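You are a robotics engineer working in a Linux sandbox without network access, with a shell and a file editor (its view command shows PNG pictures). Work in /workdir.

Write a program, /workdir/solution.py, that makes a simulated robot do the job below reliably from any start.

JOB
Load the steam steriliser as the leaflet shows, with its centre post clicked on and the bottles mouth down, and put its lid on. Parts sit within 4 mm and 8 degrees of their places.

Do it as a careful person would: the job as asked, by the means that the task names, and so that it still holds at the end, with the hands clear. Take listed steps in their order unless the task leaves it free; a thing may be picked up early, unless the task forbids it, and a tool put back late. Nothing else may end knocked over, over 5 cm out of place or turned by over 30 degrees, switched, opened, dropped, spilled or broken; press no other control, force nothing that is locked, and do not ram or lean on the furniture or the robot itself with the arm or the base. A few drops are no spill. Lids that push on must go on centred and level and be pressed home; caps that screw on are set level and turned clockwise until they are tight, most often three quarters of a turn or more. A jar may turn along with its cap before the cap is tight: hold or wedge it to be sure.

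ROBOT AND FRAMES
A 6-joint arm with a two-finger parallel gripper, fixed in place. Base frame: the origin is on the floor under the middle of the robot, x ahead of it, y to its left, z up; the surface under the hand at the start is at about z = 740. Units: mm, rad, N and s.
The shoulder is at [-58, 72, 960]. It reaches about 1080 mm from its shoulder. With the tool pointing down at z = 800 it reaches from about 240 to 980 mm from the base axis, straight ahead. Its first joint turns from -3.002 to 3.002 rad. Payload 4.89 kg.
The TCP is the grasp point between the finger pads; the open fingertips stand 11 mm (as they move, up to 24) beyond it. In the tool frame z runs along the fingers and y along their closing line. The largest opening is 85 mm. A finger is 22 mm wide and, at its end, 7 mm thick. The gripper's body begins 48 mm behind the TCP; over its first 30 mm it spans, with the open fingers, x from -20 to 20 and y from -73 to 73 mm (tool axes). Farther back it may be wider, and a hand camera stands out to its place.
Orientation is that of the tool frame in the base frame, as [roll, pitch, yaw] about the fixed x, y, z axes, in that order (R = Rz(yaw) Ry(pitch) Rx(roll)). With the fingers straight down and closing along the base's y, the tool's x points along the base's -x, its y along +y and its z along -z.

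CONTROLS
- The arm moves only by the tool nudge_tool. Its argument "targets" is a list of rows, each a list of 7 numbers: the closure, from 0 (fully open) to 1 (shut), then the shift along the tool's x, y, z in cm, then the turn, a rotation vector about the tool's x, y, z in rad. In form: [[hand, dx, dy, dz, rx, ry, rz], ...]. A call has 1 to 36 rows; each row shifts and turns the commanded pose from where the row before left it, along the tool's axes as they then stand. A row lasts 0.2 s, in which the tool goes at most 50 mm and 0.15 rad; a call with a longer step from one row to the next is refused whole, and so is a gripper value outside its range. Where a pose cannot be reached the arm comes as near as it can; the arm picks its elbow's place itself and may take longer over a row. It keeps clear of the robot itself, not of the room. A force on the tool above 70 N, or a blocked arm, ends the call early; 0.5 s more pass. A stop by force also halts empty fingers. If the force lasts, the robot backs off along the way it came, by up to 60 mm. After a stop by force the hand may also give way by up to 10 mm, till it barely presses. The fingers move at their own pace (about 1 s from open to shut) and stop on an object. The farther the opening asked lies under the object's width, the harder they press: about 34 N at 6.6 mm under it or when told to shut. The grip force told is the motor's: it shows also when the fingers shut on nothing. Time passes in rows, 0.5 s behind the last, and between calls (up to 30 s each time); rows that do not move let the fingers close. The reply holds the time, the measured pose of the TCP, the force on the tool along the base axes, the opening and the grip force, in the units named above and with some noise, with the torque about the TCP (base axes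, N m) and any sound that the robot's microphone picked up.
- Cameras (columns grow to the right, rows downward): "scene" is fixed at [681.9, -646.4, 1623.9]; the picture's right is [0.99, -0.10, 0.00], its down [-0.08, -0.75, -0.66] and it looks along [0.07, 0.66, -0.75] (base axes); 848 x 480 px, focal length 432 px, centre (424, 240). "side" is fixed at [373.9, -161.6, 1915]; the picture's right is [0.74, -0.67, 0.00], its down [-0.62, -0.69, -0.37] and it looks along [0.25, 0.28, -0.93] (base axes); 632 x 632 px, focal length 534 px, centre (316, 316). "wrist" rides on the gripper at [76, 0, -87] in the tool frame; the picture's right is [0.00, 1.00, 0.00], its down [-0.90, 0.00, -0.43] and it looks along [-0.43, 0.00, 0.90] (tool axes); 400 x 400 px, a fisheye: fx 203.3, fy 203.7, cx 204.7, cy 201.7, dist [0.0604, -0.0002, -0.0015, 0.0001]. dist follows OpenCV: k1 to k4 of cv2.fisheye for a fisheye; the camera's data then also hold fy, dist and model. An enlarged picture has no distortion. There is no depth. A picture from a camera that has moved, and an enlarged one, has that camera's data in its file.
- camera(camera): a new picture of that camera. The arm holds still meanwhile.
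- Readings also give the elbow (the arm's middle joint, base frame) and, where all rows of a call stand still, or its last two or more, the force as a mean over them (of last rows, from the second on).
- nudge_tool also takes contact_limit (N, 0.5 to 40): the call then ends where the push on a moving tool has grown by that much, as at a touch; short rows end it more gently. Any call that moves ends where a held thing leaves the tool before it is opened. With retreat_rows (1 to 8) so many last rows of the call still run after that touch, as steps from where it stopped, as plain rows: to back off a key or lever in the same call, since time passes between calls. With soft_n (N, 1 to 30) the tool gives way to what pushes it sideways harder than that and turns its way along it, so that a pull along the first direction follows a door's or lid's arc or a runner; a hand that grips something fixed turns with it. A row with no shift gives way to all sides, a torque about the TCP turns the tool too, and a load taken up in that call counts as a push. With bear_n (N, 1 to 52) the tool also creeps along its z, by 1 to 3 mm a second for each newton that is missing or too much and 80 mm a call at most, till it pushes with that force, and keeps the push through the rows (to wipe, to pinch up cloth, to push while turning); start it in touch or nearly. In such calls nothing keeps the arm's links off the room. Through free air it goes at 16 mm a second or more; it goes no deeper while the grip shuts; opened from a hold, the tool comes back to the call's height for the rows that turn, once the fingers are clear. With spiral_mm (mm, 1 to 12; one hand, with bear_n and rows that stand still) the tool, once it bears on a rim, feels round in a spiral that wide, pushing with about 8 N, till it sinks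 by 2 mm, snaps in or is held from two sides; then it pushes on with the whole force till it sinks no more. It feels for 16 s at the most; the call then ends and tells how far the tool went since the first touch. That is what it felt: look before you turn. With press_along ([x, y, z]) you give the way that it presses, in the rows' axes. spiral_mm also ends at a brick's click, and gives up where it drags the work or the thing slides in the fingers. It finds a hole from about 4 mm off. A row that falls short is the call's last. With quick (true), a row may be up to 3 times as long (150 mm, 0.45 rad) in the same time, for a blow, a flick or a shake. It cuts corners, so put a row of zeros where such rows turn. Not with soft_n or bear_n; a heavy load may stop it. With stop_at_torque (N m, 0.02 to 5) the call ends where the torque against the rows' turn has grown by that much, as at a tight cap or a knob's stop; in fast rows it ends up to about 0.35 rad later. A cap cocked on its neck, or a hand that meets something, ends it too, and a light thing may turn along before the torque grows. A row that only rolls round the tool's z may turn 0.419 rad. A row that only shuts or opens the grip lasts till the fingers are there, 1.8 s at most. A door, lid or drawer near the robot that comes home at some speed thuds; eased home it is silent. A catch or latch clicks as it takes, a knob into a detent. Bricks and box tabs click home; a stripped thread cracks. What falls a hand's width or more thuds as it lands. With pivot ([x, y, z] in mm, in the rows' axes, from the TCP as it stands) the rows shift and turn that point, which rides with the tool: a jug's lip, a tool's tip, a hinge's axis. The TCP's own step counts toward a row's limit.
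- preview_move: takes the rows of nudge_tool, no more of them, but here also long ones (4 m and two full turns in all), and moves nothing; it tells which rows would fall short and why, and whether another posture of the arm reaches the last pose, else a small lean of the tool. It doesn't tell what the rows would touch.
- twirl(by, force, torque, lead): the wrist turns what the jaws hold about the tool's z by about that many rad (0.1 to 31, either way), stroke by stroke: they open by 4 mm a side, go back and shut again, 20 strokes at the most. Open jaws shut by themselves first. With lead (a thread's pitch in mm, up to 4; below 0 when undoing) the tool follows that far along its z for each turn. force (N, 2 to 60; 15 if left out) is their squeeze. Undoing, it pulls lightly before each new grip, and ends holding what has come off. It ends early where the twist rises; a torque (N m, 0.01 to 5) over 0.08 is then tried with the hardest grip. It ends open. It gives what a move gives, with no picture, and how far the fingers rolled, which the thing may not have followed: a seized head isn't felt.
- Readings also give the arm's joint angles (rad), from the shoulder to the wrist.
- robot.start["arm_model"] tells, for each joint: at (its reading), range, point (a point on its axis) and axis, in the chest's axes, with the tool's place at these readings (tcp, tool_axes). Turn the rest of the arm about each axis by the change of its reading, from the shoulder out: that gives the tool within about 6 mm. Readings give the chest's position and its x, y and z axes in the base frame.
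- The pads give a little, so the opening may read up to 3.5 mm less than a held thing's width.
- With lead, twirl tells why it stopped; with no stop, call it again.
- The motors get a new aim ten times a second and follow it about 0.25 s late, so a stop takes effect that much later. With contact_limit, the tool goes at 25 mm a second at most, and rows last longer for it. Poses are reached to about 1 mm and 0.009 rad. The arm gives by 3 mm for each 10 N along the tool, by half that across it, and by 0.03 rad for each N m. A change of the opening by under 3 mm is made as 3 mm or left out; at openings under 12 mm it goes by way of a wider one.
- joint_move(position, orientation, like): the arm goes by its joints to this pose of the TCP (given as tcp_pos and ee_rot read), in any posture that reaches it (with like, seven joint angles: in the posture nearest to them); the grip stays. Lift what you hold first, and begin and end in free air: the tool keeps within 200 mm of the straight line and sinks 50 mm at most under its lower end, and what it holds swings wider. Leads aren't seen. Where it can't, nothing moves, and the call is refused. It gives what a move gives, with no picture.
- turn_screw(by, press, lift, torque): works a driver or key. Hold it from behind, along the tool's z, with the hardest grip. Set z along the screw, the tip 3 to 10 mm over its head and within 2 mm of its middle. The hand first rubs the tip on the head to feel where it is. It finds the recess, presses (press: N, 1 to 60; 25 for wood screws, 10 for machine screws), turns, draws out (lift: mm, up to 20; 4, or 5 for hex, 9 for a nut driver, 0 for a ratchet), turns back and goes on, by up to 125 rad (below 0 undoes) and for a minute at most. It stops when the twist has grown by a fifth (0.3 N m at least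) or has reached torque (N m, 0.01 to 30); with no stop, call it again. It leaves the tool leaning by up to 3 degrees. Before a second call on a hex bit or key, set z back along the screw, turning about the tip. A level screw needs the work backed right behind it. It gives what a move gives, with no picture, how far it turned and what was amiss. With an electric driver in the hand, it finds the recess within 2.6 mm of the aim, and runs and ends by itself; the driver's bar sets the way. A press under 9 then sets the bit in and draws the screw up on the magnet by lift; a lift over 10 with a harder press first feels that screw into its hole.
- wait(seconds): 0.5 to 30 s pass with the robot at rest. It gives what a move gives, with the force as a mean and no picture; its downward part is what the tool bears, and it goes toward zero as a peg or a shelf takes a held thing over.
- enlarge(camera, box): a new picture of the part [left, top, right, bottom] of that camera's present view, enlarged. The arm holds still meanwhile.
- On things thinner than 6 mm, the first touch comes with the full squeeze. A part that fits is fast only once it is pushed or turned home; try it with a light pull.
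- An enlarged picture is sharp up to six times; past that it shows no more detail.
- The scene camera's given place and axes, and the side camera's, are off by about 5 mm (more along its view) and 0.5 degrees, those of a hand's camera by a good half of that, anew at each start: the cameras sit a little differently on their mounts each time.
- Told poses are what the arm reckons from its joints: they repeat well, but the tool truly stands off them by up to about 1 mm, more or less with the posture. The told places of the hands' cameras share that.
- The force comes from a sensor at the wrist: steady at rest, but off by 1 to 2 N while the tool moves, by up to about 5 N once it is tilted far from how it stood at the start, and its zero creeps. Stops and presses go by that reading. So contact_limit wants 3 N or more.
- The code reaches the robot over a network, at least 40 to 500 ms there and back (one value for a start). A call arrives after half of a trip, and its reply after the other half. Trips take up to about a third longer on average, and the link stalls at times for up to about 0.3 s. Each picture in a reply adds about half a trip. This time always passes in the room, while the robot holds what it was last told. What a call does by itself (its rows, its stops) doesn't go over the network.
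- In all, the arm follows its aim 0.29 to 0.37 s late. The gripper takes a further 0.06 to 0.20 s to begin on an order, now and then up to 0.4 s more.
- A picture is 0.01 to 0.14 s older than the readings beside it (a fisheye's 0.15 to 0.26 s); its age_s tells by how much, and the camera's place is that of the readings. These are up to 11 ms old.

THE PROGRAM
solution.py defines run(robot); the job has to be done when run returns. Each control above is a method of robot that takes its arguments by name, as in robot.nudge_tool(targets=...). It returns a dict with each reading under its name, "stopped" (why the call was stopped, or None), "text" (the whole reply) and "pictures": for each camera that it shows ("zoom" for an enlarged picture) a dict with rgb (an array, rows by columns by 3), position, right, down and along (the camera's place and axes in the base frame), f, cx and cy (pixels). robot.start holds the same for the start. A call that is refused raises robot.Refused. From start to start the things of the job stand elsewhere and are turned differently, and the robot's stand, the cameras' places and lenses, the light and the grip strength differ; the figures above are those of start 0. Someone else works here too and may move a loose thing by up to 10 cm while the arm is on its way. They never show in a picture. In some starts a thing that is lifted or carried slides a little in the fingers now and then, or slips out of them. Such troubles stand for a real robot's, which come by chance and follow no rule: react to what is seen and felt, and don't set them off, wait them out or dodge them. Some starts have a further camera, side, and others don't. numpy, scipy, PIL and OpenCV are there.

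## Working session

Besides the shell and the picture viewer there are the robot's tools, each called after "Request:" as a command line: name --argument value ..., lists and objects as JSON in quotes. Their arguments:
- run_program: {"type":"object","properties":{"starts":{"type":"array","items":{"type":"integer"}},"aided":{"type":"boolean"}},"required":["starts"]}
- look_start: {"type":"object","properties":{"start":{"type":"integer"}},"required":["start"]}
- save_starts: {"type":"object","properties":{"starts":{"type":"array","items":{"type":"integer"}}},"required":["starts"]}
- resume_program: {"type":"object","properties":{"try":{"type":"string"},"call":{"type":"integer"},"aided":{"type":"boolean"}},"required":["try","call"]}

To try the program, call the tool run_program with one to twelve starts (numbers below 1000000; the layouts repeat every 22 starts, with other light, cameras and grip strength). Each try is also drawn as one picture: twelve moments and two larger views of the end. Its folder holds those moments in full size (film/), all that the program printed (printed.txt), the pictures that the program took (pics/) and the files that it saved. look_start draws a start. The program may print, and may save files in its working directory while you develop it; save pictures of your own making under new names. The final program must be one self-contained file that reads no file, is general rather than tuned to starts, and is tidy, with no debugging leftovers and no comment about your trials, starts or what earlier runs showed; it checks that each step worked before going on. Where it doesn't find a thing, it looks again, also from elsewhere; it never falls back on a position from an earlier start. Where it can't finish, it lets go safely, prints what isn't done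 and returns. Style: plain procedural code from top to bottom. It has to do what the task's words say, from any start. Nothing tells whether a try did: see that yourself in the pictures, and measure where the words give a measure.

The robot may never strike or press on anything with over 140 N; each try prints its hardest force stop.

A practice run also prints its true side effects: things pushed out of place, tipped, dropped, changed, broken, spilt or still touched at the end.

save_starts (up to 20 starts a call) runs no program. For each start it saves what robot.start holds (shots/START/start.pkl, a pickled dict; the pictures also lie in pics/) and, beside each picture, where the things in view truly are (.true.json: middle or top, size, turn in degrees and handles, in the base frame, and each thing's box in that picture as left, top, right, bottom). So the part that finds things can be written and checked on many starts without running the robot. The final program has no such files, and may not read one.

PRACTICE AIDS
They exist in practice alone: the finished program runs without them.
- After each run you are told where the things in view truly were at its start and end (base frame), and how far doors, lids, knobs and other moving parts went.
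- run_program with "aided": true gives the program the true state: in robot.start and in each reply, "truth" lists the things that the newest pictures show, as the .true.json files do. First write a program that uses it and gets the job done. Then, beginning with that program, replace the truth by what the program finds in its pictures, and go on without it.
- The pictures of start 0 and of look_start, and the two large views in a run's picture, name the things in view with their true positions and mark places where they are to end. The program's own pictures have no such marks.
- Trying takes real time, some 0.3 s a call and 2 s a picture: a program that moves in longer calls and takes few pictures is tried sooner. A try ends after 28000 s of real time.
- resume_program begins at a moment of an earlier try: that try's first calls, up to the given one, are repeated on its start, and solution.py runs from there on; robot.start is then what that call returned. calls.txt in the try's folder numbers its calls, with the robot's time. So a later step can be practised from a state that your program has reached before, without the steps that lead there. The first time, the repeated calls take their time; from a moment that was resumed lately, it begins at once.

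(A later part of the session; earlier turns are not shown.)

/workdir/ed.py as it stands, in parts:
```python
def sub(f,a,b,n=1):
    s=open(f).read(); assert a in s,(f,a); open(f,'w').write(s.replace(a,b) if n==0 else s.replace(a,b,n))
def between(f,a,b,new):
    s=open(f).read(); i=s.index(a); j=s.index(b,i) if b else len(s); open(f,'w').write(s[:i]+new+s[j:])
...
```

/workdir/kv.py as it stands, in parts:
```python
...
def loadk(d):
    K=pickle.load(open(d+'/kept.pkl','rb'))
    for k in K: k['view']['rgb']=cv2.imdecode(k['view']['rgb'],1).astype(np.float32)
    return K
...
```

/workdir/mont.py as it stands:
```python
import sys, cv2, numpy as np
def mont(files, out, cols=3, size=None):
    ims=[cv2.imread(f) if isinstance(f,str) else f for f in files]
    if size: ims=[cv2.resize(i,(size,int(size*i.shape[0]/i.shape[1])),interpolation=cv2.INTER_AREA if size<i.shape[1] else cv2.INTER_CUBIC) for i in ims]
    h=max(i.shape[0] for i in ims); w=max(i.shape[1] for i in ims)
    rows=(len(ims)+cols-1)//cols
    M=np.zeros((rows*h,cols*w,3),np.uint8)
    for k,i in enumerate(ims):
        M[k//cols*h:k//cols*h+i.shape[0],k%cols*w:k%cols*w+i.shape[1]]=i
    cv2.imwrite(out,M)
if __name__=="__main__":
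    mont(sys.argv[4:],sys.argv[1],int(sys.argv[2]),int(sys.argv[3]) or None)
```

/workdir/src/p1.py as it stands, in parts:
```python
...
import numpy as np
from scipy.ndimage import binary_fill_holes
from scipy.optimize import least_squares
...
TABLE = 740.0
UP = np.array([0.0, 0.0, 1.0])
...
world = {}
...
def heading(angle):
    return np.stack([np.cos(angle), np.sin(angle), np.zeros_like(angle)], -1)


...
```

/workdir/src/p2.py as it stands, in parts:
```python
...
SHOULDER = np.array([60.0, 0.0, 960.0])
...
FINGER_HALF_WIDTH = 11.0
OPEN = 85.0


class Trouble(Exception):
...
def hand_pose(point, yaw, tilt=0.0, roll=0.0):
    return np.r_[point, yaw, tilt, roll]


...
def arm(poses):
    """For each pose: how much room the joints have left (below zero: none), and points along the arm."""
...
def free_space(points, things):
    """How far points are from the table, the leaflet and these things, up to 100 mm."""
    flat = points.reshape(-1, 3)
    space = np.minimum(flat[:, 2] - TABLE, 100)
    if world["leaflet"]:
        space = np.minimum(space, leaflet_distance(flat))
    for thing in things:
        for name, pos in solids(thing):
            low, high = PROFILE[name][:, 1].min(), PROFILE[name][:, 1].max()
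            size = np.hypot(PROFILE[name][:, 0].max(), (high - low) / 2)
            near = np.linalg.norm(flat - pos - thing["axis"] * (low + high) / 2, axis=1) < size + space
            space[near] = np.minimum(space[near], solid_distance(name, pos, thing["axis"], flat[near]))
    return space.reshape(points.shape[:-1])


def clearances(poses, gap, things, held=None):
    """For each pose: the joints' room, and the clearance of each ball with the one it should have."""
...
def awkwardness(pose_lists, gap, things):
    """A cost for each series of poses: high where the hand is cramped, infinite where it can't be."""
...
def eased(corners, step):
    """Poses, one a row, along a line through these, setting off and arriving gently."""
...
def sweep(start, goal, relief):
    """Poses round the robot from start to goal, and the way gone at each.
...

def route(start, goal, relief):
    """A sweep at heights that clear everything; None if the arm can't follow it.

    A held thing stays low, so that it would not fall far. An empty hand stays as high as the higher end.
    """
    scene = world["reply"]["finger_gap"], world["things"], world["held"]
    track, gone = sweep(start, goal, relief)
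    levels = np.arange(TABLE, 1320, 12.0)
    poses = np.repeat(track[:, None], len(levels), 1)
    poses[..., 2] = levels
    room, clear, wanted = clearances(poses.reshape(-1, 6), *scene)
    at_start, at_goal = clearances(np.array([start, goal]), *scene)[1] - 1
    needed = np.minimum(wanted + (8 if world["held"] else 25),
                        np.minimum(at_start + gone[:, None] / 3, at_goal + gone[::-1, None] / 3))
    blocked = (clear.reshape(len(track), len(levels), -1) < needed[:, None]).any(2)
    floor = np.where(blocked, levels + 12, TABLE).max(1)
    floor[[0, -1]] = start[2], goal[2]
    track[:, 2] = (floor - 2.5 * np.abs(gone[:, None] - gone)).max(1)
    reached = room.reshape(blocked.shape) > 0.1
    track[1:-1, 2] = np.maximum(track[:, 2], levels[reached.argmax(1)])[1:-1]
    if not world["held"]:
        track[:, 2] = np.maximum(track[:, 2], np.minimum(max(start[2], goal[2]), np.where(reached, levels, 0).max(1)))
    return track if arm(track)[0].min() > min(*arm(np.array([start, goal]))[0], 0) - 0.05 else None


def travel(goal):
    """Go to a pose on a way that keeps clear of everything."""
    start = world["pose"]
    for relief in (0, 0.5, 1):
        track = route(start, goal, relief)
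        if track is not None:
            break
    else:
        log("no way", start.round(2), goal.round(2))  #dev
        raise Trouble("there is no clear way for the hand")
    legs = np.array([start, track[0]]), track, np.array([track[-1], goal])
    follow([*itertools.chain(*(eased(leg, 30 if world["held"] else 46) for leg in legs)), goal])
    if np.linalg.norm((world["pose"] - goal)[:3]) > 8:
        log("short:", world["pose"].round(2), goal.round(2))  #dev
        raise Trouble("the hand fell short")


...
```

```bash
cd /workdir && cat src/dev_tail.py build.py ed.py kv.py; cat src/drop_tail.py
```

```text
import pickle, traceback, time
KEPT = []
TRUTH = {}
def log(*a): print(*a)
def notes(r):
    usual = ("t:", "tcp_pos", "ee_rot", "force:", "mean force", "moment", "finger_", "joint angles", "elbow", "joints allow", "chest")
    extra = [l for l in r["text"].splitlines() if not l.startswith(usual)]
    extra = [l.split("; the commanded")[0] for l in extra if "as much as was asked" not in l]
    if extra: print("  NOTE", r["t"], "; ".join(extra)[:160])
def keep(tag, view, thing=None):
    v = {**view, "rgb": cv2.imencode(".png", view["rgb"].round().astype(np.uint8))[1]}
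    strip = lambda t: t and {k: x for k, x in t.items() if k != "view"}
    KEPT.append({"tag": tag, "view": v, "thing": strip(thing), "t": world["reply"]["t"], "tool": world["tool"], "gap": world["reply"]["finger_gap"],
                 "held": strip(world["held"]), "things": [strip(t) for t in world["things"]], "truth": TRUTH.get("now"), "leaflet": world["leaflet"], "step": TRUTH.get("step")})
def check(thing):
    t = TRUTH.get("now")
    if not t: return
    c = thing["pos"] + thing["axis"] * max(PROFILE[n][:, 1].max() for n, _ in solids({**thing, **({"yaw": 0} if thing["kind"] in STATIONS else {})})) / 2
    m = [x for x in t if x["name"].split()[-1] == thing["kind"]]
    if m:
        x = min(m, key=lambda x: np.linalg.norm(np.array(x["centre"]) - c))
        print("  truth-err", thing["kind"], (c - x["centre"]).round(1), x.get("size"))
class Spy:
    def __init__(self, robot): self.r, self.start, self.Refused = robot, robot.start, robot.Refused
    def __getattr__(self, name):
        def call(**k):
            out = getattr(self.r, name)(**k)
            if "pictures" in out and out["pictures"] and "truth" in out:
                t = out["truth"]; TRUTH["now"] = t["things"] if isinstance(t, dict) else t
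            return out
        return call
_run = run
def run(robot):
    np.set_printoptions(suppress=True, linewidth=200)
    import builtins, io
    buf = io.StringIO(); real = builtins.print
    globals()["print"] = lambda *a, **k: real(*a, file=buf)
    try:
        _run(Spy(robot))
    except Exception:
        print("CRASH", traceback.format_exc())
    finally:
        print("cpu", round(time.process_time()), "t", world["reply"]["t"])
        pickle.dump(KEPT, open("kept.pkl", "wb"))
        open("log.txt", "w").write(buf.getvalue())
        real("\n".join(l[:150] for l in buf.getvalue().splitlines() if l.startswith(("the", "The", "Giving", "CRASH", "cpu")))[-400:])
import sys
s=''.join(open(f'/workdir/src/p{i}.py').read() for i in (1,2,3,4))
if 'final' in sys.argv:
    s=''.join(l for l in s.splitlines(True) if not l.rstrip().endswith('#dev'))
else:
    s+=open('/workdir/src/dev_tail.py').read()
open('/workdir/solution.py','w').write(s); compile(s,'solution.py','exec'); print(len(s.splitlines()),'lines')
def sub(f,a,b,n=1):
    s=open(f).read(); assert a in s,(f,a); open(f,'w').write(s.replace(a,b) if n==0 else s.replace(a,b,n))
def between(f,a,b,new):
    s=open(f).read(); i=s.index(a); j=s.index(b,i) if b else len(s); open(f,'w').write(s[:i]+new+s[j:])
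p1,p2,p3,p4=(f'/workdir/src/p{i}.py' for i in (1,2,3,4))
# view kept pictures: python3 kv.py rundir tag[:kind] cols size [slice]
exec(open('/workdir/solution.py').read())
import sys
from mont import mont
np.set_printoptions(suppress=True, linewidth=200)
def loadk(d):
    K=pickle.load(open(d+'/kept.pkl','rb'))
    for k in K: k['view']['rgb']=cv2.imdecode(k['view']['rgb'],1).astype(np.float32)
    return K
def draw(k,things=None,S=1):
    v=k['view']; im=cv2.resize(v['rgb'].astype(np.uint8),None,fx=S,fy=S)[...,::-1].copy()
    for t,col in zip(things or [k['thing']],((0,0,255),(0,255,255),(255,0,255))):
        if t is None: continue
        if 'holes' in t and k['tag'] in('carrier','tray'): pts=t['holes'][1]
        else:
            P=outline(shown(t),t['pos'],t['axis'],v['eye'])[0]; pts=project(v,P[shows(v,P)]) if shows(v,P).any() else []
        for p in pts: cv2.circle(im,tuple(int(round((a+.5)*S-.5)) for a in p),1,col,-1)
    cv2.putText(im,f"{k['tag']} {k['t']:.0f}",(3,14),0,0.5,(255,255,0),1)
    return im
if __name__=='__main__':
    K=loadk(sys.argv[1]); tags=sys.argv[2].split(',')
    sel=[k for k in K if any(k['tag']==t.split(':')[0] and (':' not in t or (k['thing'] or {}).get('kind')==t.split(':')[1]) for t in tags)]
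    if len(sys.argv)>5: sel=eval('sel['+sys.argv[5]+']') if ':' in sys.argv[5] else [sel[i] for i in eval(sys.argv[5])]
    mont([draw(k) for k in sel],'tmp/s.png',int(sys.argv[3]),int(sys.argv[4]))

def _run(robot):
    lens = robot.start["pictures"]["wrist"]
    world.update({"robot": robot, "lens": lens, "closure": 0.0, "held": None, "things": [], "leaflet": None,
                  "mount error": np.zeros(6), "cast": colour_cast(lens["rgb"])})
    take_reading(robot.start)
    pos, axes = world["aim"] = world["tool"]
    world["mount"] = axes @ (lens["position"] - pos), np.array([lens["right"], lens["down"], lens["along"]]) @ axes.T
    map_table()
    for tray in [thing for thing in world["things"] if thing["kind"] == "rack"]:
        inspect_tray(tray)
    calibrate(known("rack"))
    rng = np.random.default_rng(int(pos[0] * 10))
    for thing in [t for t in world["things"] if t["kind"] in ("cover", "bottle", "teat", "ring", "cup", "soother")][::-1]:
        kind = thing["kind"]
        try:
            grip = best_grip(thing, None)[1]
            if grip is None: continue
            set_gap(GRIP[kind][1] + MARGIN)
            travel(backed(grip_pose(thing, *grip), APPROACH))
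            if not sight(thing, 8): continue
            pick_up(thing, grip)
            h, tilt = rng.uniform(100, 220), rng.choice([0, 0.3, 0.8])
            p = within_reach(raised(world["pose"], h - 30)); shift(p, 30)
            p2 = p.copy(); p2[4] -= tilt
            if arm(p2[None])[0][0] > 0: shift(p2, 30)
            else: tilt = 0
            at = in_room(world["held"], *world["tool"])["pos"]
            ax = world["tool"][1]; d = ax @ heading(bearing(at) + rng.choice([-1.57, 1.57])) * 2.5
            c = world["closure"]
            r = take_reading(robot.nudge_tool(targets=[[c, *(-d), 0, 0, 0]] * 2 + [[c, 0, 0, 0, 0, 0, 0]] * 2 + [[c, *d, 0, 0, 0]] + [[0.0, *d, 0, 0, 0]] * 3 + [[0.0] + [0] * 6] * 5))
            world.update(aim=world["tool"], closure=0.0, held=None)
            log("DROP", kind, round(h), tilt, at.round(), world["reply"]["t"])
            TRUTH["step"] = (kind, at, h, tilt)
            spot = np.r_[at[:2], TABLE]
            for turn, back in ((0, 60), (1.9, 0), (-1.9, 0)):
                travel(viewpoint(spot - back * heading(bearing(spot)), 260, turn))
                keep("search", look(spot, 190))
            for x in TRUTH.get("now") or []:
                if x["name"].endswith(kind) and level_distance(x["centre"], at) < 300: log("   lands", round(level_distance(x["centre"], at)), x["centre"], x["tilt"])
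        except Trouble as trouble:
            log("trouble", trouble)
            world["held"] = None; set_gap(OPEN); shift(within_reach(raised(world["pose"], 60)))
```

```bash
cd /workdir && python3 - <<'E'
from ed import *
sub(p2,'up to 100 mm."""','up to 120 mm."""')
sub(p2,'np.minimum(flat[:, 2] - TABLE, 100)','np.minimum(flat[:, 2] - TABLE, 120)')
E
python3 build.py && python3 t21.py "[3]" | cut -c1-140 | head -50
```

```text
1667 lines
3
  rack r0.0 n22 sl0 room2.99 h [30 28 28 88 88 88 83 79] 0.4s
  post r0.0 n24 sl0 room1.08 h [ 29  36  79 108 130 116 105  94] 0.4s
  cover r0.0 n61 sl-1 room2.78 h [ 37  97  66 126  68 120 171 129] 0.5s
  cover r0.0 n30 sl0 room5.24 h [ 30  30  79 138 118  87  90  81] 0.4s
  cover r0.0 n29 sl0 room4.47 h [ 31  71 133 230 217 187 122  80] 0.3s
  bottle r0.0 n20 sl1 room3.35 h [ 29  28  28  28  28  76 105 123 117 112] 0.3s
  bottle r0.0 n46 sl1 room2.66 h [ 29  27  34 134  43 135 171 137] 0.6s
  bottle r0.0 n36 sl2 room2.75 h [ 30  28  73 184 244 208 174 112] 0.5s
  deck r0.0 n26 sl9 room2.90 h [ 29  27  61 127 184 228 232 222 221] 0.3s
  teat r0.0 n23 sl1 room3.32 h [ 37  52  92 158 220 232 225 213] 0.3s
  teat r0.0 n19 sl0 room4.58 h [ 31  33  48  92 143 194 209 224 214 212] 0.2s
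  teat r0.0 n20 sl0 room3.43 h [ 35  71  93 103 133 171 200 217 220 212] 0.2s
  ring r0.0 n23 sl3 room1.92 h [ 31  48  96 164 205 238 250 236] 0.3s
  ring r0.0 n40 sl1 room0.92 h [ 30  25  25  25 107 221 235 243] 0.3s
  ring r0.0 n22 sl0 room1.44 h [ 37  61  92 138 204 241 242 235] 0.1s
  cup r0.0 n39 sl2 room1.31 h [ 30  30  30  30 151 246 234 205] 0.4s
  soother r0.0 n41 sl1 room1.25 h [ 36  61 133 201 201 201 213 207 194] 0.3s
  soother r0.0 n30 sl0 room0.97 h [ 30  40  90 151 223 249 216 193] 0.3s
  lid r0.0 n35 sl7 room0.71 h [ 30  30  30 114 226 246 245] 1.4s
```

```bash
cd /workdir && python3 - <<'E'
from ed import *
sub(p1,'from scipy.ndimage import binary_fill_holes','from scipy.ndimage import binary_fill_holes, grey_closing')
sub(p2,'track[:, 2] = (floor - 2.5 * np.abs(gone[:, None] - gone)).max(1)','track[:, 2] = (grey_closing(floor, 9) - 2.5 * np.abs(gone[:, None] - gone)).max(1)')
E
python3 build.py && python3 t21.py "[3]" | cut -c1-140 | head -8
```

```text
1667 lines
3
  rack r0.0 n24 sl0 room2.99 h [30 30 30 88 88 88 88 83] 0.3s
  post r0.0 n30 sl0 room0.85 h [ 36 103  93  98 129 116 120  93] 0.3s
  cover r0.0 n55 sl-1 room2.73 h [ 34 126 114 135  90 126 163 150] 0.5s
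  cover r0.0 n31 sl0 room5.21 h [ 30  30  82 138 114  90  90  85] 0.3s
  cover r0.0 n34 sl0 room4.46 h [ 35 109 115 143 235 235 220 134  80] 0.2s
  bottle r0.0 n21 sl1 room3.35 h [ 29  28  28  64 114 123 118] 0.3s
  bottle r0.0 n40 sl1 room2.66 h [ 29  27  27 133 123 142 183 158] 0.5s
```

Request:
run_program --starts '[14]' --aided true

```text
start 14: the program ran to its end; ended at 121 s after 42 calls; force stops 0; side effects: none; picture: runs/012_start14/film.png
truly, at the start (base frame, mm): steriliser base middle [511.0, 143.0, 772.0], turned -48.0 degrees; bottle rack middle [192.0, 323.0, 763.0], turned 134.0 degrees; teat deck middle [635.0, -103.0, 756.0], turned -46.0 degrees; steriliser lid middle [1003.0, 73.0, 845.0], turned -1.0 degrees; washed bottle middle [444.0, 322.0, 793.0], turned 97.0 degrees; washed cover middle [221.0, 662.0, 764.0], turned -97.0 degrees; washed teat middle [330.0, 79.0, 758.0], turned -63.0 degrees; washed ring middle [709.0, -307.0, 750.0], turned 49.0 degrees; washed bottle middle [387.0, 399.0, 793.0], turned 160.0 degrees; washed cover middle [454.0, 696.0, 764.0], turned 69.0 degrees; washed teat middle [377.0, 21.0, 758.0], turned 28.0 degrees; washed ring middle [818.0, -208.0, 750.0], turned -177.0 degrees; washed bottle middle [410.0, 544.0, 793.0], turned -125.0 degrees; washed cover middle [279.0, 202.0, 764.0], turned 143.0 degrees; washed teat middle [427.0, -26.0, 758.0], turned -66.0 degrees; washed ring middle [709.0, 107.0, 750.0], turned 106.0 degrees
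truly, at the end (base frame, mm): steriliser base middle [511.0, 143.0, 772.0], turned -48.0 degrees; bottle rack middle [192.0, 323.0, 763.0], turned 134.0 degrees; teat deck middle [635.0, -103.0, 756.0], turned -46.0 degrees; steriliser lid middle [1003.0, 73.0, 845.0], turned -1.0 degrees; washed bottle middle [444.0, 322.0, 793.0], turned 97.0 degrees; washed cover middle [221.0, 662.0, 764.0], turned -97.0 degrees; washed teat middle [330.0, 79.0, 758.0], turned -63.0 degrees; washed ring middle [709.0, -307.0, 750.0], turned 49.0 degrees; washed bottle middle [387.0, 399.0, 793.0], turned 160.0 degrees; washed cover middle [454.0, 696.0, 764.0], turned 69.0 degrees; washed teat middle [377.0, 21.0, 758.0], turned 28.0 degrees; washed ring middle [818.0, -208.0, 750.0], turned -177.0 degrees; washed bottle middle [410.0, 544.0, 793.0], turned -125.0 degrees; washed cover middle [279.0, 202.0, 764.0], turned 143.0 degrees; washed teat middle [427.0, -26.0, 758.0], turned -66.0 degrees; washed ring middle [709.0, 107.0, 750.0], turned 106.0 degrees
o clear way for the hand; trying again
there is no clear way for the hand; trying again
there is no clear way for the hand; trying again
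there is no clear way for the hand; trying again
there is no clear way for the hand; trying again
Giving up: the rack can't be got onto its place. Not done: rack, post, cover, cover, cover, bottle, bottle, bottle, deck, teat, teat, teat, ring, ring
cpu 23 t 121.0
```

```bash
cd /workdir && head -30 runs/012_start14/log.txt | cut -c1-220
```

```text
missing [] (array([614.24141601, 422.82643657, 740.        ]), array([0.65094092, 0.7591284 , 0.        ]))
calibration [   0.0004   -0.0004    0.0017    1.3058    1.1095    8.5652  634.4241 -102.2355    0.2405] [0.11 0.28] [30, 30, 29, 29, 31]
no way [191.9  323.8  870.5    1.19  -0.     0.01] [ 581.69  167.51 1000.      0.31    0.      0.  ]
there is no clear way for the hand; trying again
no way [191.9  323.8  870.5    1.19  -0.     0.01] [ 581.69  167.51 1000.      0.31    0.      0.  ]
there is no clear way for the hand; trying again
no way [191.9  323.8  870.5    1.19  -0.     0.01] [ 581.69  167.51 1000.      0.31    0.      0.  ]
there is no clear way for the hand; trying again
no way [191.9  323.8  870.5    1.19  -0.     0.01] [ 581.69  167.51 1000.      0.31    0.      0.  ]
there is no clear way for the hand; trying again
no way [191.9  323.8  870.5    1.19  -0.     0.01] [ 581.69  167.51 1000.      0.31    0.      0.  ]
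there is no clear way for the hand; trying again
no way [191.9  323.8  870.5    1.19  -0.     0.01] [ 581.69  167.51 1000.      0.31    0.      0.  ]
there is no clear way for the hand; trying again
no way [191.9  323.8  870.5    1.19  -0.     0.01] [ 581.69  167.51 1000.      0.31    0.      0.  ]
there is no clear way for the hand; trying again
no way [191.9  323.8  870.5    1.19  -0.     0.01] [ 581.69  167.51 1000.      0.31    0.      0.  ]
there is no clear way for the hand; trying again
no way [191.9  323.8  870.5    1.19  -0.     0.01] [ 581.69  167.51 1000.      0.31    0.      0.  ]
there is no clear way for the hand; trying again
no way [191.9  323.8  870.5    1.19  -0.     0.01] [ 581.69  167.51 1000.      0.31    0.      0.  ]
there is no clear way for the hand; trying again
no way [191.9  323.8  870.5    1.19  -0.     0.01] [ 581.69  167.51 1000.      0.31    0.      0.  ]
there is no clear way for the hand; trying again
no way [191.9  323.8  870.5    1.19  -0.     0.01] [ 581.69  167.51 1000.      0.31    0.      0.  ]
there is no clear way for the hand; trying again
Giving up: the rack can't be got onto its place. Not done: rack, post, cover, cover, cover, bottle, bottle, bottle, deck, teat, teat, teat, ring, ring, ring, cup, soother, soother, lid
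cpu 23 t 121.0
```

```bash
cd /workdir && cat > t22.py <<'E'
import sys; sys.argv=['x']
exec(open('kv.py').read().split("if __name__")[0])
K=loadk('runs/012_start14'); a=K[-1]
world.update(things=a['things'],held=None,leaflet=a['leaflet'],reply={'finger_gap':85})
A=np.array([191.9,323.8,870.5,1.19,0,0.01]);B=np.array([581.69,167.51,1000.,0.31,0,0])
print(arm(np.array([A,B]))[0])
tr,g=sweep(A,B,0); 
for z in (870,1000,1100,1200,1300):
    tr[:,2]=z; print(z,arm(tr)[0][::4].round(2))
room,clear,wanted=clearances(np.array([A,B]),85,world['things'])
print(clear[:,-7:].round(), clear.min(1))
E
python3 t22.py
```

```text
[2.15609113 4.89504999]
870 [2.18 2.86 3.23 3.6  3.96 4.33 4.7  5.06 5.43 5.8 ]
1000 [-1.35 -0.25  0.81  1.82  2.76  3.64  4.45  5.06  5.21  4.9 ]
1100 [-2.02 -1.    0.01  0.98  1.91  2.79  3.61  4.37  4.16  3.88]
1200 [-1.63 -0.7   0.23  1.14  2.03  2.88  3.43  3.19  2.95  2.7 ]
1300 [-0.36  0.49  1.35  2.21  2.44  2.25  2.05  1.85  1.63  1.41]
[[68. 68. 68. 68. 68. 68. 68.]
 [68. 68. 68. 68. 68. 68. 68.]] [68. 68.]
```

```bash
cd /workdir && python3 - <<'E'
from ed import *
sub(p1,'from scipy.ndimage import binary_fill_holes, grey_closing','from scipy.ndimage import binary_fill_holes')
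between(p2,'def route(start','def travel(','''def cheapest_levels(cost):
    """One of LEVELS for each row of costs, in easy steps and at the least sum; None if there is no way through."""
    rise = np.abs(LEVELS[:, None] - LEVELS)
    climb, totals = np.where(rise < 50, 4 * rise + rise ** 2 / 12, np.inf), [cost[0]]
    for row in cost[1:]:
        totals.append((totals[-1] + climb).min(1) + row)
    chosen = [totals[-1].argmin()]
    for total in totals[-2::-1]:
        chosen.append((total + climb[chosen[-1]]).argmin())
    return LEVELS[chosen[::-1]] if np.isfinite(totals[-1].min()) else None


def route(start, goal, relief):
    """A sweep at heights that clear everything; None if the arm can't follow it.

    A held thing stays low, so that it would not fall far. An empty hand stays as high as the higher end.
    """
    scene = world["reply"]["finger_gap"], world["things"], world["held"]
    track, gone = sweep(start, goal, relief)
    poses = np.repeat(track[:, None], len(LEVELS), 1)
    poses[..., 2] = LEVELS
    room, clear, wanted = clearances(poses.reshape(-1, 6), *scene)
    end_room, (at_start, at_goal), _ = clearances(np.array([start, goal]), *scene)
    needed = np.minimum(wanted + (8 if world["held"] else 25),
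                        np.minimum(at_start + gone[:, None] / 3, at_goal + gone[::-1, None] / 3) - 1)
    blocked = (clear.reshape(len(track), len(LEVELS), -1) < needed[:, None]).any(2)
    floor = (np.where(blocked, LEVELS, 0).max(1) - 2.5 * np.abs(gone[:, None] - gone)).max(1)[:, None]
    reached = room.reshape(blocked.shape) > min(end_room.min() - 0.2, 0.1)
    wish = floor if world["held"] else max(start[2], goal[2])
    cost = np.where(reached & (LEVELS > floor), np.abs(LEVELS - wish), np.inf)
    for end, height in ((0, start[2]), (-1, goal[2])):
        above = LEVELS > height - 6
        cost[end] += np.where(above & (np.cumsum(above & ~reached[end]) == 0), 4 * (LEVELS - height), np.inf)
    heights = cheapest_levels(cost)
    return None if heights is None else np.c_[track[:, :2], heights, track[:, 3:]]


''')
sub(p2,'OPEN = 85.0\n','OPEN = 85.0\nLEVELS = np.arange(TABLE, 1320, 12.0)  # the heights at which the hand may travel\n')
E
python3 build.py && python3 t21.py "[3]" | cut -c1-140 | head -22
cat >> t22.py <<'E'
# random pairs of feasible poses
rng=np.random.default_rng(0); import collections
def rp():
    while True:
        b=rng.uniform(-0.8,1.5); r=rng.uniform(250,1000)
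        p=hand_pose(np.r_[SHOULDER[:2],0]+r*heading(b)+rng.choice([800,850,900,1000,1100,1230])*UP,b+rng.uniform(-3.4,3.4),rng.choice([0,0,0,0.3,-0.3,0.8,-0.8,-1.2]))
        if np.isfinite(awkwardness([p[None]],85,world['things'])[0]): return p
C=collections.Counter(); worst=[]
for i in range(150):
    A,B=rp(),rp()
    for relief in (0,0.5,1):
        tr=route(A,B,relief)
        if tr is not None: break
    else: C['none']+=1; print('none',A.round(1),B.round(1),arm(np.array([A,B]))[0].round(2)); continue
    C[relief]+=1
    legs=np.array([A,tr[0]]),tr,np.array([tr[-1],B]); P=np.array([*itertools.chain(*(eased(l,46) for l in legs)),B])
    room,clear,wanted=clearances(np.r_[[A],P],85,world['things'])
    worst.append(((clear-np.minimum(wanted,np.minimum(clear[0],clear[-1]))).min(),room.min(),len(P)))
print(C,np.min(worst,0),np.max(worst,0))
E
python3 t22.py | tail -n +9
```

```text
1680 lines
3
  rack r0.0 n26 sl0 room2.98 h [29 28 28 51 88 88 88 88 79] 0.3s
  post r0.0 n27 sl0 room1.04 h [ 36  46  67  89 122 127 104 101  95] 0.3s
  cover r0.0 n52 sl-1 room2.77 h [ 36 109 126 138 102 126 165  86] 0.3s
  cover r0.0 n33 sl0 room4.89 h [ 30  30  92 138 126 126 146 126  81] 0.2s
  cover r0.0 n31 sl0 room4.47 h [ 35  60 108 187 235 212 170  85] 0.2s
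  bottle r0.0 n27 sl1 room3.02 h [ 29  28  28  28  90 137 176 177 119] 0.2s
  bottle r0.0 n41 sl1 room2.66 h [ 28  27  27  98 123 135 183 176 111] 0.4s
  bottle r0.0 n37 sl2 room2.75 h [ 29  28  45 163 233 229 199 112] 0.4s
  deck r0.0 n29 sl9 room2.90 h [ 28  28  77 168 226 232 220 221] 0.3s
  teat r0.0 n24 sl0 room3.32 h [ 36  95 118 142 197 225 228 214] 0.2s
  teat r0.0 n21 sl0 room4.58 h [ 31  33  55 121 196 222 214] 0.1s
  teat r0.0 n20 sl-0 room3.43 h [ 34  68 110 128 137 165 200 213 221 212] 0.1s
  ring r0.0 n26 sl3 room1.91 h [ 34  43  73 129 201 212 253 243 236] 0.2s
  ring r0.0 n43 sl1 room0.92 h [ 28  25  25  25 166 241 249 234] 0.3s
  ring r0.0 n23 sl0 room1.34 h [ 36  90 104 144 204 246 242 235] 0.1s
  cup r0.0 n40 sl2 room1.31 h [ 30  30  30  43 166 246 234 211] 0.4s
  soother r0.0 n45 sl1 room1.25 h [ 35 117 145 201 201 211 213 197] 0.4s
  soother r0.0 n33 sl0 room0.97 h [ 31  33  62 132 202 246 242 225 193] 0.4s
  lid r0.0 n37 sl6 room0.71 h [ 30  30  30 111 221 246 246 242] 1.6s
Counter({0: 142, 0.5: 8}) [-0.33016981 -0.17020393 15.        ] [38.          4.57741964 91.        ]
```

Request:
run_program --starts '[14]' --aided true

```text
start 14: the program ran to its end; ended at 1193 s after 430 calls; force stops 0; side effects: none; picture: runs/013_start14/film.png
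truly, at the start (base frame, mm): steriliser base middle [511.0, 143.0, 772.0], turned -48.0 degrees; bottle rack middle [192.0, 323.0, 763.0], turned 134.0 degrees; teat deck middle [635.0, -103.0, 756.0], turned -46.0 degrees; steriliser lid middle [1003.0, 73.0, 845.0], turned -1.0 degrees; washed bottle middle [444.0, 322.0, 793.0], turned 97.0 degrees; washed cover middle [221.0, 662.0, 764.0], turned -97.0 degrees; washed teat middle [330.0, 79.0, 758.0], turned -63.0 degrees; washed ring middle [709.0, -307.0, 750.0], turned 49.0 degrees; washed bottle middle [387.0, 399.0, 793.0], turned 160.0 degrees; washed cover middle [454.0, 696.0, 764.0], turned 69.0 degrees; washed teat middle [377.0, 21.0, 758.0], turned 28.0 degrees; washed ring middle [818.0, -208.0, 750.0], turned -177.0 degrees; washed bottle middle [410.0, 544.0, 793.0], turned -125.0 degrees; washed cover middle [279.0, 202.0, 764.0], turned 143.0 degrees; washed teat middle [427.0, -26.0, 758.0], turned -66.0 degrees; washed ring middle [709.0, 107.0, 750.0], turned 106.0 degrees
truly, at the end (base frame, mm): steriliser base middle [511.0, 143.0, 772.0], turned -48.0 degrees; bottle rack middle [510.0, 144.0, 813.0], turned 97.0 degrees; teat deck middle [510.0, 144.0, 922.0], turned -21.0 degrees; steriliser lid middle [511.0, 144.0, 897.0], turned 11.0 degrees; washed bottle middle [449.0, 138.0, 847.0], turned 76.0 degrees; washed cover middle [473.0, 194.0, 818.0], turned 137.0 degrees; washed teat middle [549.0, 96.0, 944.0], turned -63.0 degrees; washed ring middle [451.0, 135.0, 922.0], turned 94.0 degrees; washed bottle middle [534.0, 201.0, 847.0], turned 130.0 degrees; washed cover middle [572.0, 153.0, 818.0], turned 73.0 degrees; washed teat middle [450.0, 135.0, 944.0], turned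 43.0 degrees; washed ring middle [531.0, 202.0, 922.0], turned -107.0 degrees; washed bottle middle [545.0, 96.0, 847.0], turned 174.0 degrees; washed cover middle [486.0, 90.0, 818.0], turned -60.0 degrees; washed teat middle [532.0, 201.0, 944.0], turned -48.0 degrees; washed ring middle [549.0, 96.0, 922.0], turned 55.0 degrees
the post isn't where it was; trying again
The steriliser is loaded and its lid is on.
cpu 56 t 1193.3
```

```bash
cd /workdir && grep -v "truth-err\|press \|carrier\|short\|gripped" runs/013_start14/log.txt | cut -c1-130 | head -48; grep "placed" runs/013_start14/log.txt | tr '\n' ';'
```

```text
missing [] (array([615.11373612, 421.35531685, 740.        ]), array([0.65131912, 0.75880393, 0.        ]))
calibration [   0.0007   -0.0015    0.0071    1.2425    1.1359    8.5866  634.4834 -102.2708    0.246 ] [0.12 0.35] [30, 30, 29, 3
  sight base [ 2.3 -0.3  0. ] 1.0 1.0
rack None direct 0.0 [0.92 0.   0.   0.  ] 130.4
  placed rack 5.1 [0.1 1.  0. ]
   refit base [-0.5  0.6  0. ] 0.88 1.0
   refit rack [ 0.1  0.2 -0.6] 0.81 1.0
post None direct 0.2 [-0.41 -0.6   0.    0.  ] 203.3
  sight post [ 3.2 -1.   0. ] 0.2 0.97
the post isn't where it was; trying again
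   refit cup [0.3 1.6 0. ] 0.99 1.0
   fit post [146. 566. 755.] 90 0 0.95 [1, 1, 1]
found post [146. 566. 755.] 90 0
post None direct 0.1 [3.13 0.75 0.   0.  ] 244.1
  sight post [-0.4  0.9  0. ] 0.84 1.0
  NOTE 299.2 heard: snap
cover 30 direct 1.7 [ 1.06 -0.15  0.    0.  ] 305.7
  sight cover [1.6 1.8 0. ] 0.95 1.0
  sight cover [0.5 2.3 0. ] 0.78 1.0
  placed cover 5.9 [0.9 1.8 0. ]
   refit cover [ 0.5  0.  -1.7] 0.65 1.0
   refit ring [0.2 1.7 0. ] 0.94 1.0
   refit soother [0.2 2.2 0. ] 0.96 1.0
cover 150 direct 0.5 [1.33 0.15 0.   0.  ] 381.4
  sight cover [1.2 2.5 0. ] 0.97 1.0
  sight cover [-0.3  1.1  0. ] 0.85 1.0
  placed cover -0.1 [-0.4  1.3  0. ]
cover 270 direct 0.6 [-1.62  0.15  0.    0.  ] 430.0
  sight cover [-1.1  1.   0. ] 0.92 1.0
  sight cover [0.1 0.8 0. ] 0.82 1.0
  placed cover 0.3 [0.  0.8 0. ]
bottle 90 direct 0.2 [0.88 0.   0.   0.  ] 469.6
  sight bottle [-0.1  1.   0. ] 1.0 1.0
  sight bottle [-0.1  1.2  0. ] 0.82 1.0
  placed bottle 0.5 [-0.8  1.5  0. ]
bottle 210 direct 0.2 [0.7 0.  0.  0. ] 507.9
  sight bottle [-0.2  1.   0. ] 1.0 1.0
  sight bottle [-0.5  0.7  0. ] 0.77 1.0
  placed bottle 7.2 [0.  0.8 0. ]
   refit bottle [-0.6 -0.5  0.5] 0.78 1.0
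   refit teat [1.4 0.2 0. ] 0.94 1.0
   refit teat [0.9 0.1 0. ] 0.9 1.0
bottle 330 direct 0.2 [1. 0. 0. 0.] 567.5
  sight bottle [-1.   1.7  0. ] 0.88 1.0
  sight bottle [-0.5  0.8  0. ] 0.82 1.0
  placed bottle 0.7 [-0.1  0.8  0. ]
deck None direct 0.0 [-0.18  0.    0.    0.  ] 616.3
  placed deck 0.4 [0.9 0.7 0. ]
  placed rack 5.1 [0.1 1.  0. ];  placed cover 5.9 [0.9 1.8 0. ];  placed cover -0.1 [-0.4  1.3  0. ];  placed cover 0.3 [0.  0.8 0. ];  placed bottle 0.5 [-0.8  1.5  0. ];  placed bottle 7.2 [0.  0.8 0. ];  placed bottle 0.7 [-0.1  0.8  0. ];  placed deck 0.4 [0.9 0.7 0. ];  placed teat 7.7 [0.2 1.2 0. ];  placed teat 1.5 [0.6 1.1 0. ];  placed teat 7.9 [0.6 0.8 0. ];  placed teat 7.4 [1.3 0.3 0. ];  placed ring 0.0 [-0.8  1.2  0. ];  placed ring 0.2 [1.6 0.8 0. ];  placed ring 0.6 [ 0.9 -0.4  0. ];  placed cup -0.8 [-0.2  0.2  0. ];  placed soother -0.2 [-0.7  0.8  0. ];  placed soother -0.7 [1.5 0.6 0. ];  placed lid -0.4 [0.8 0.6 0. ];
```

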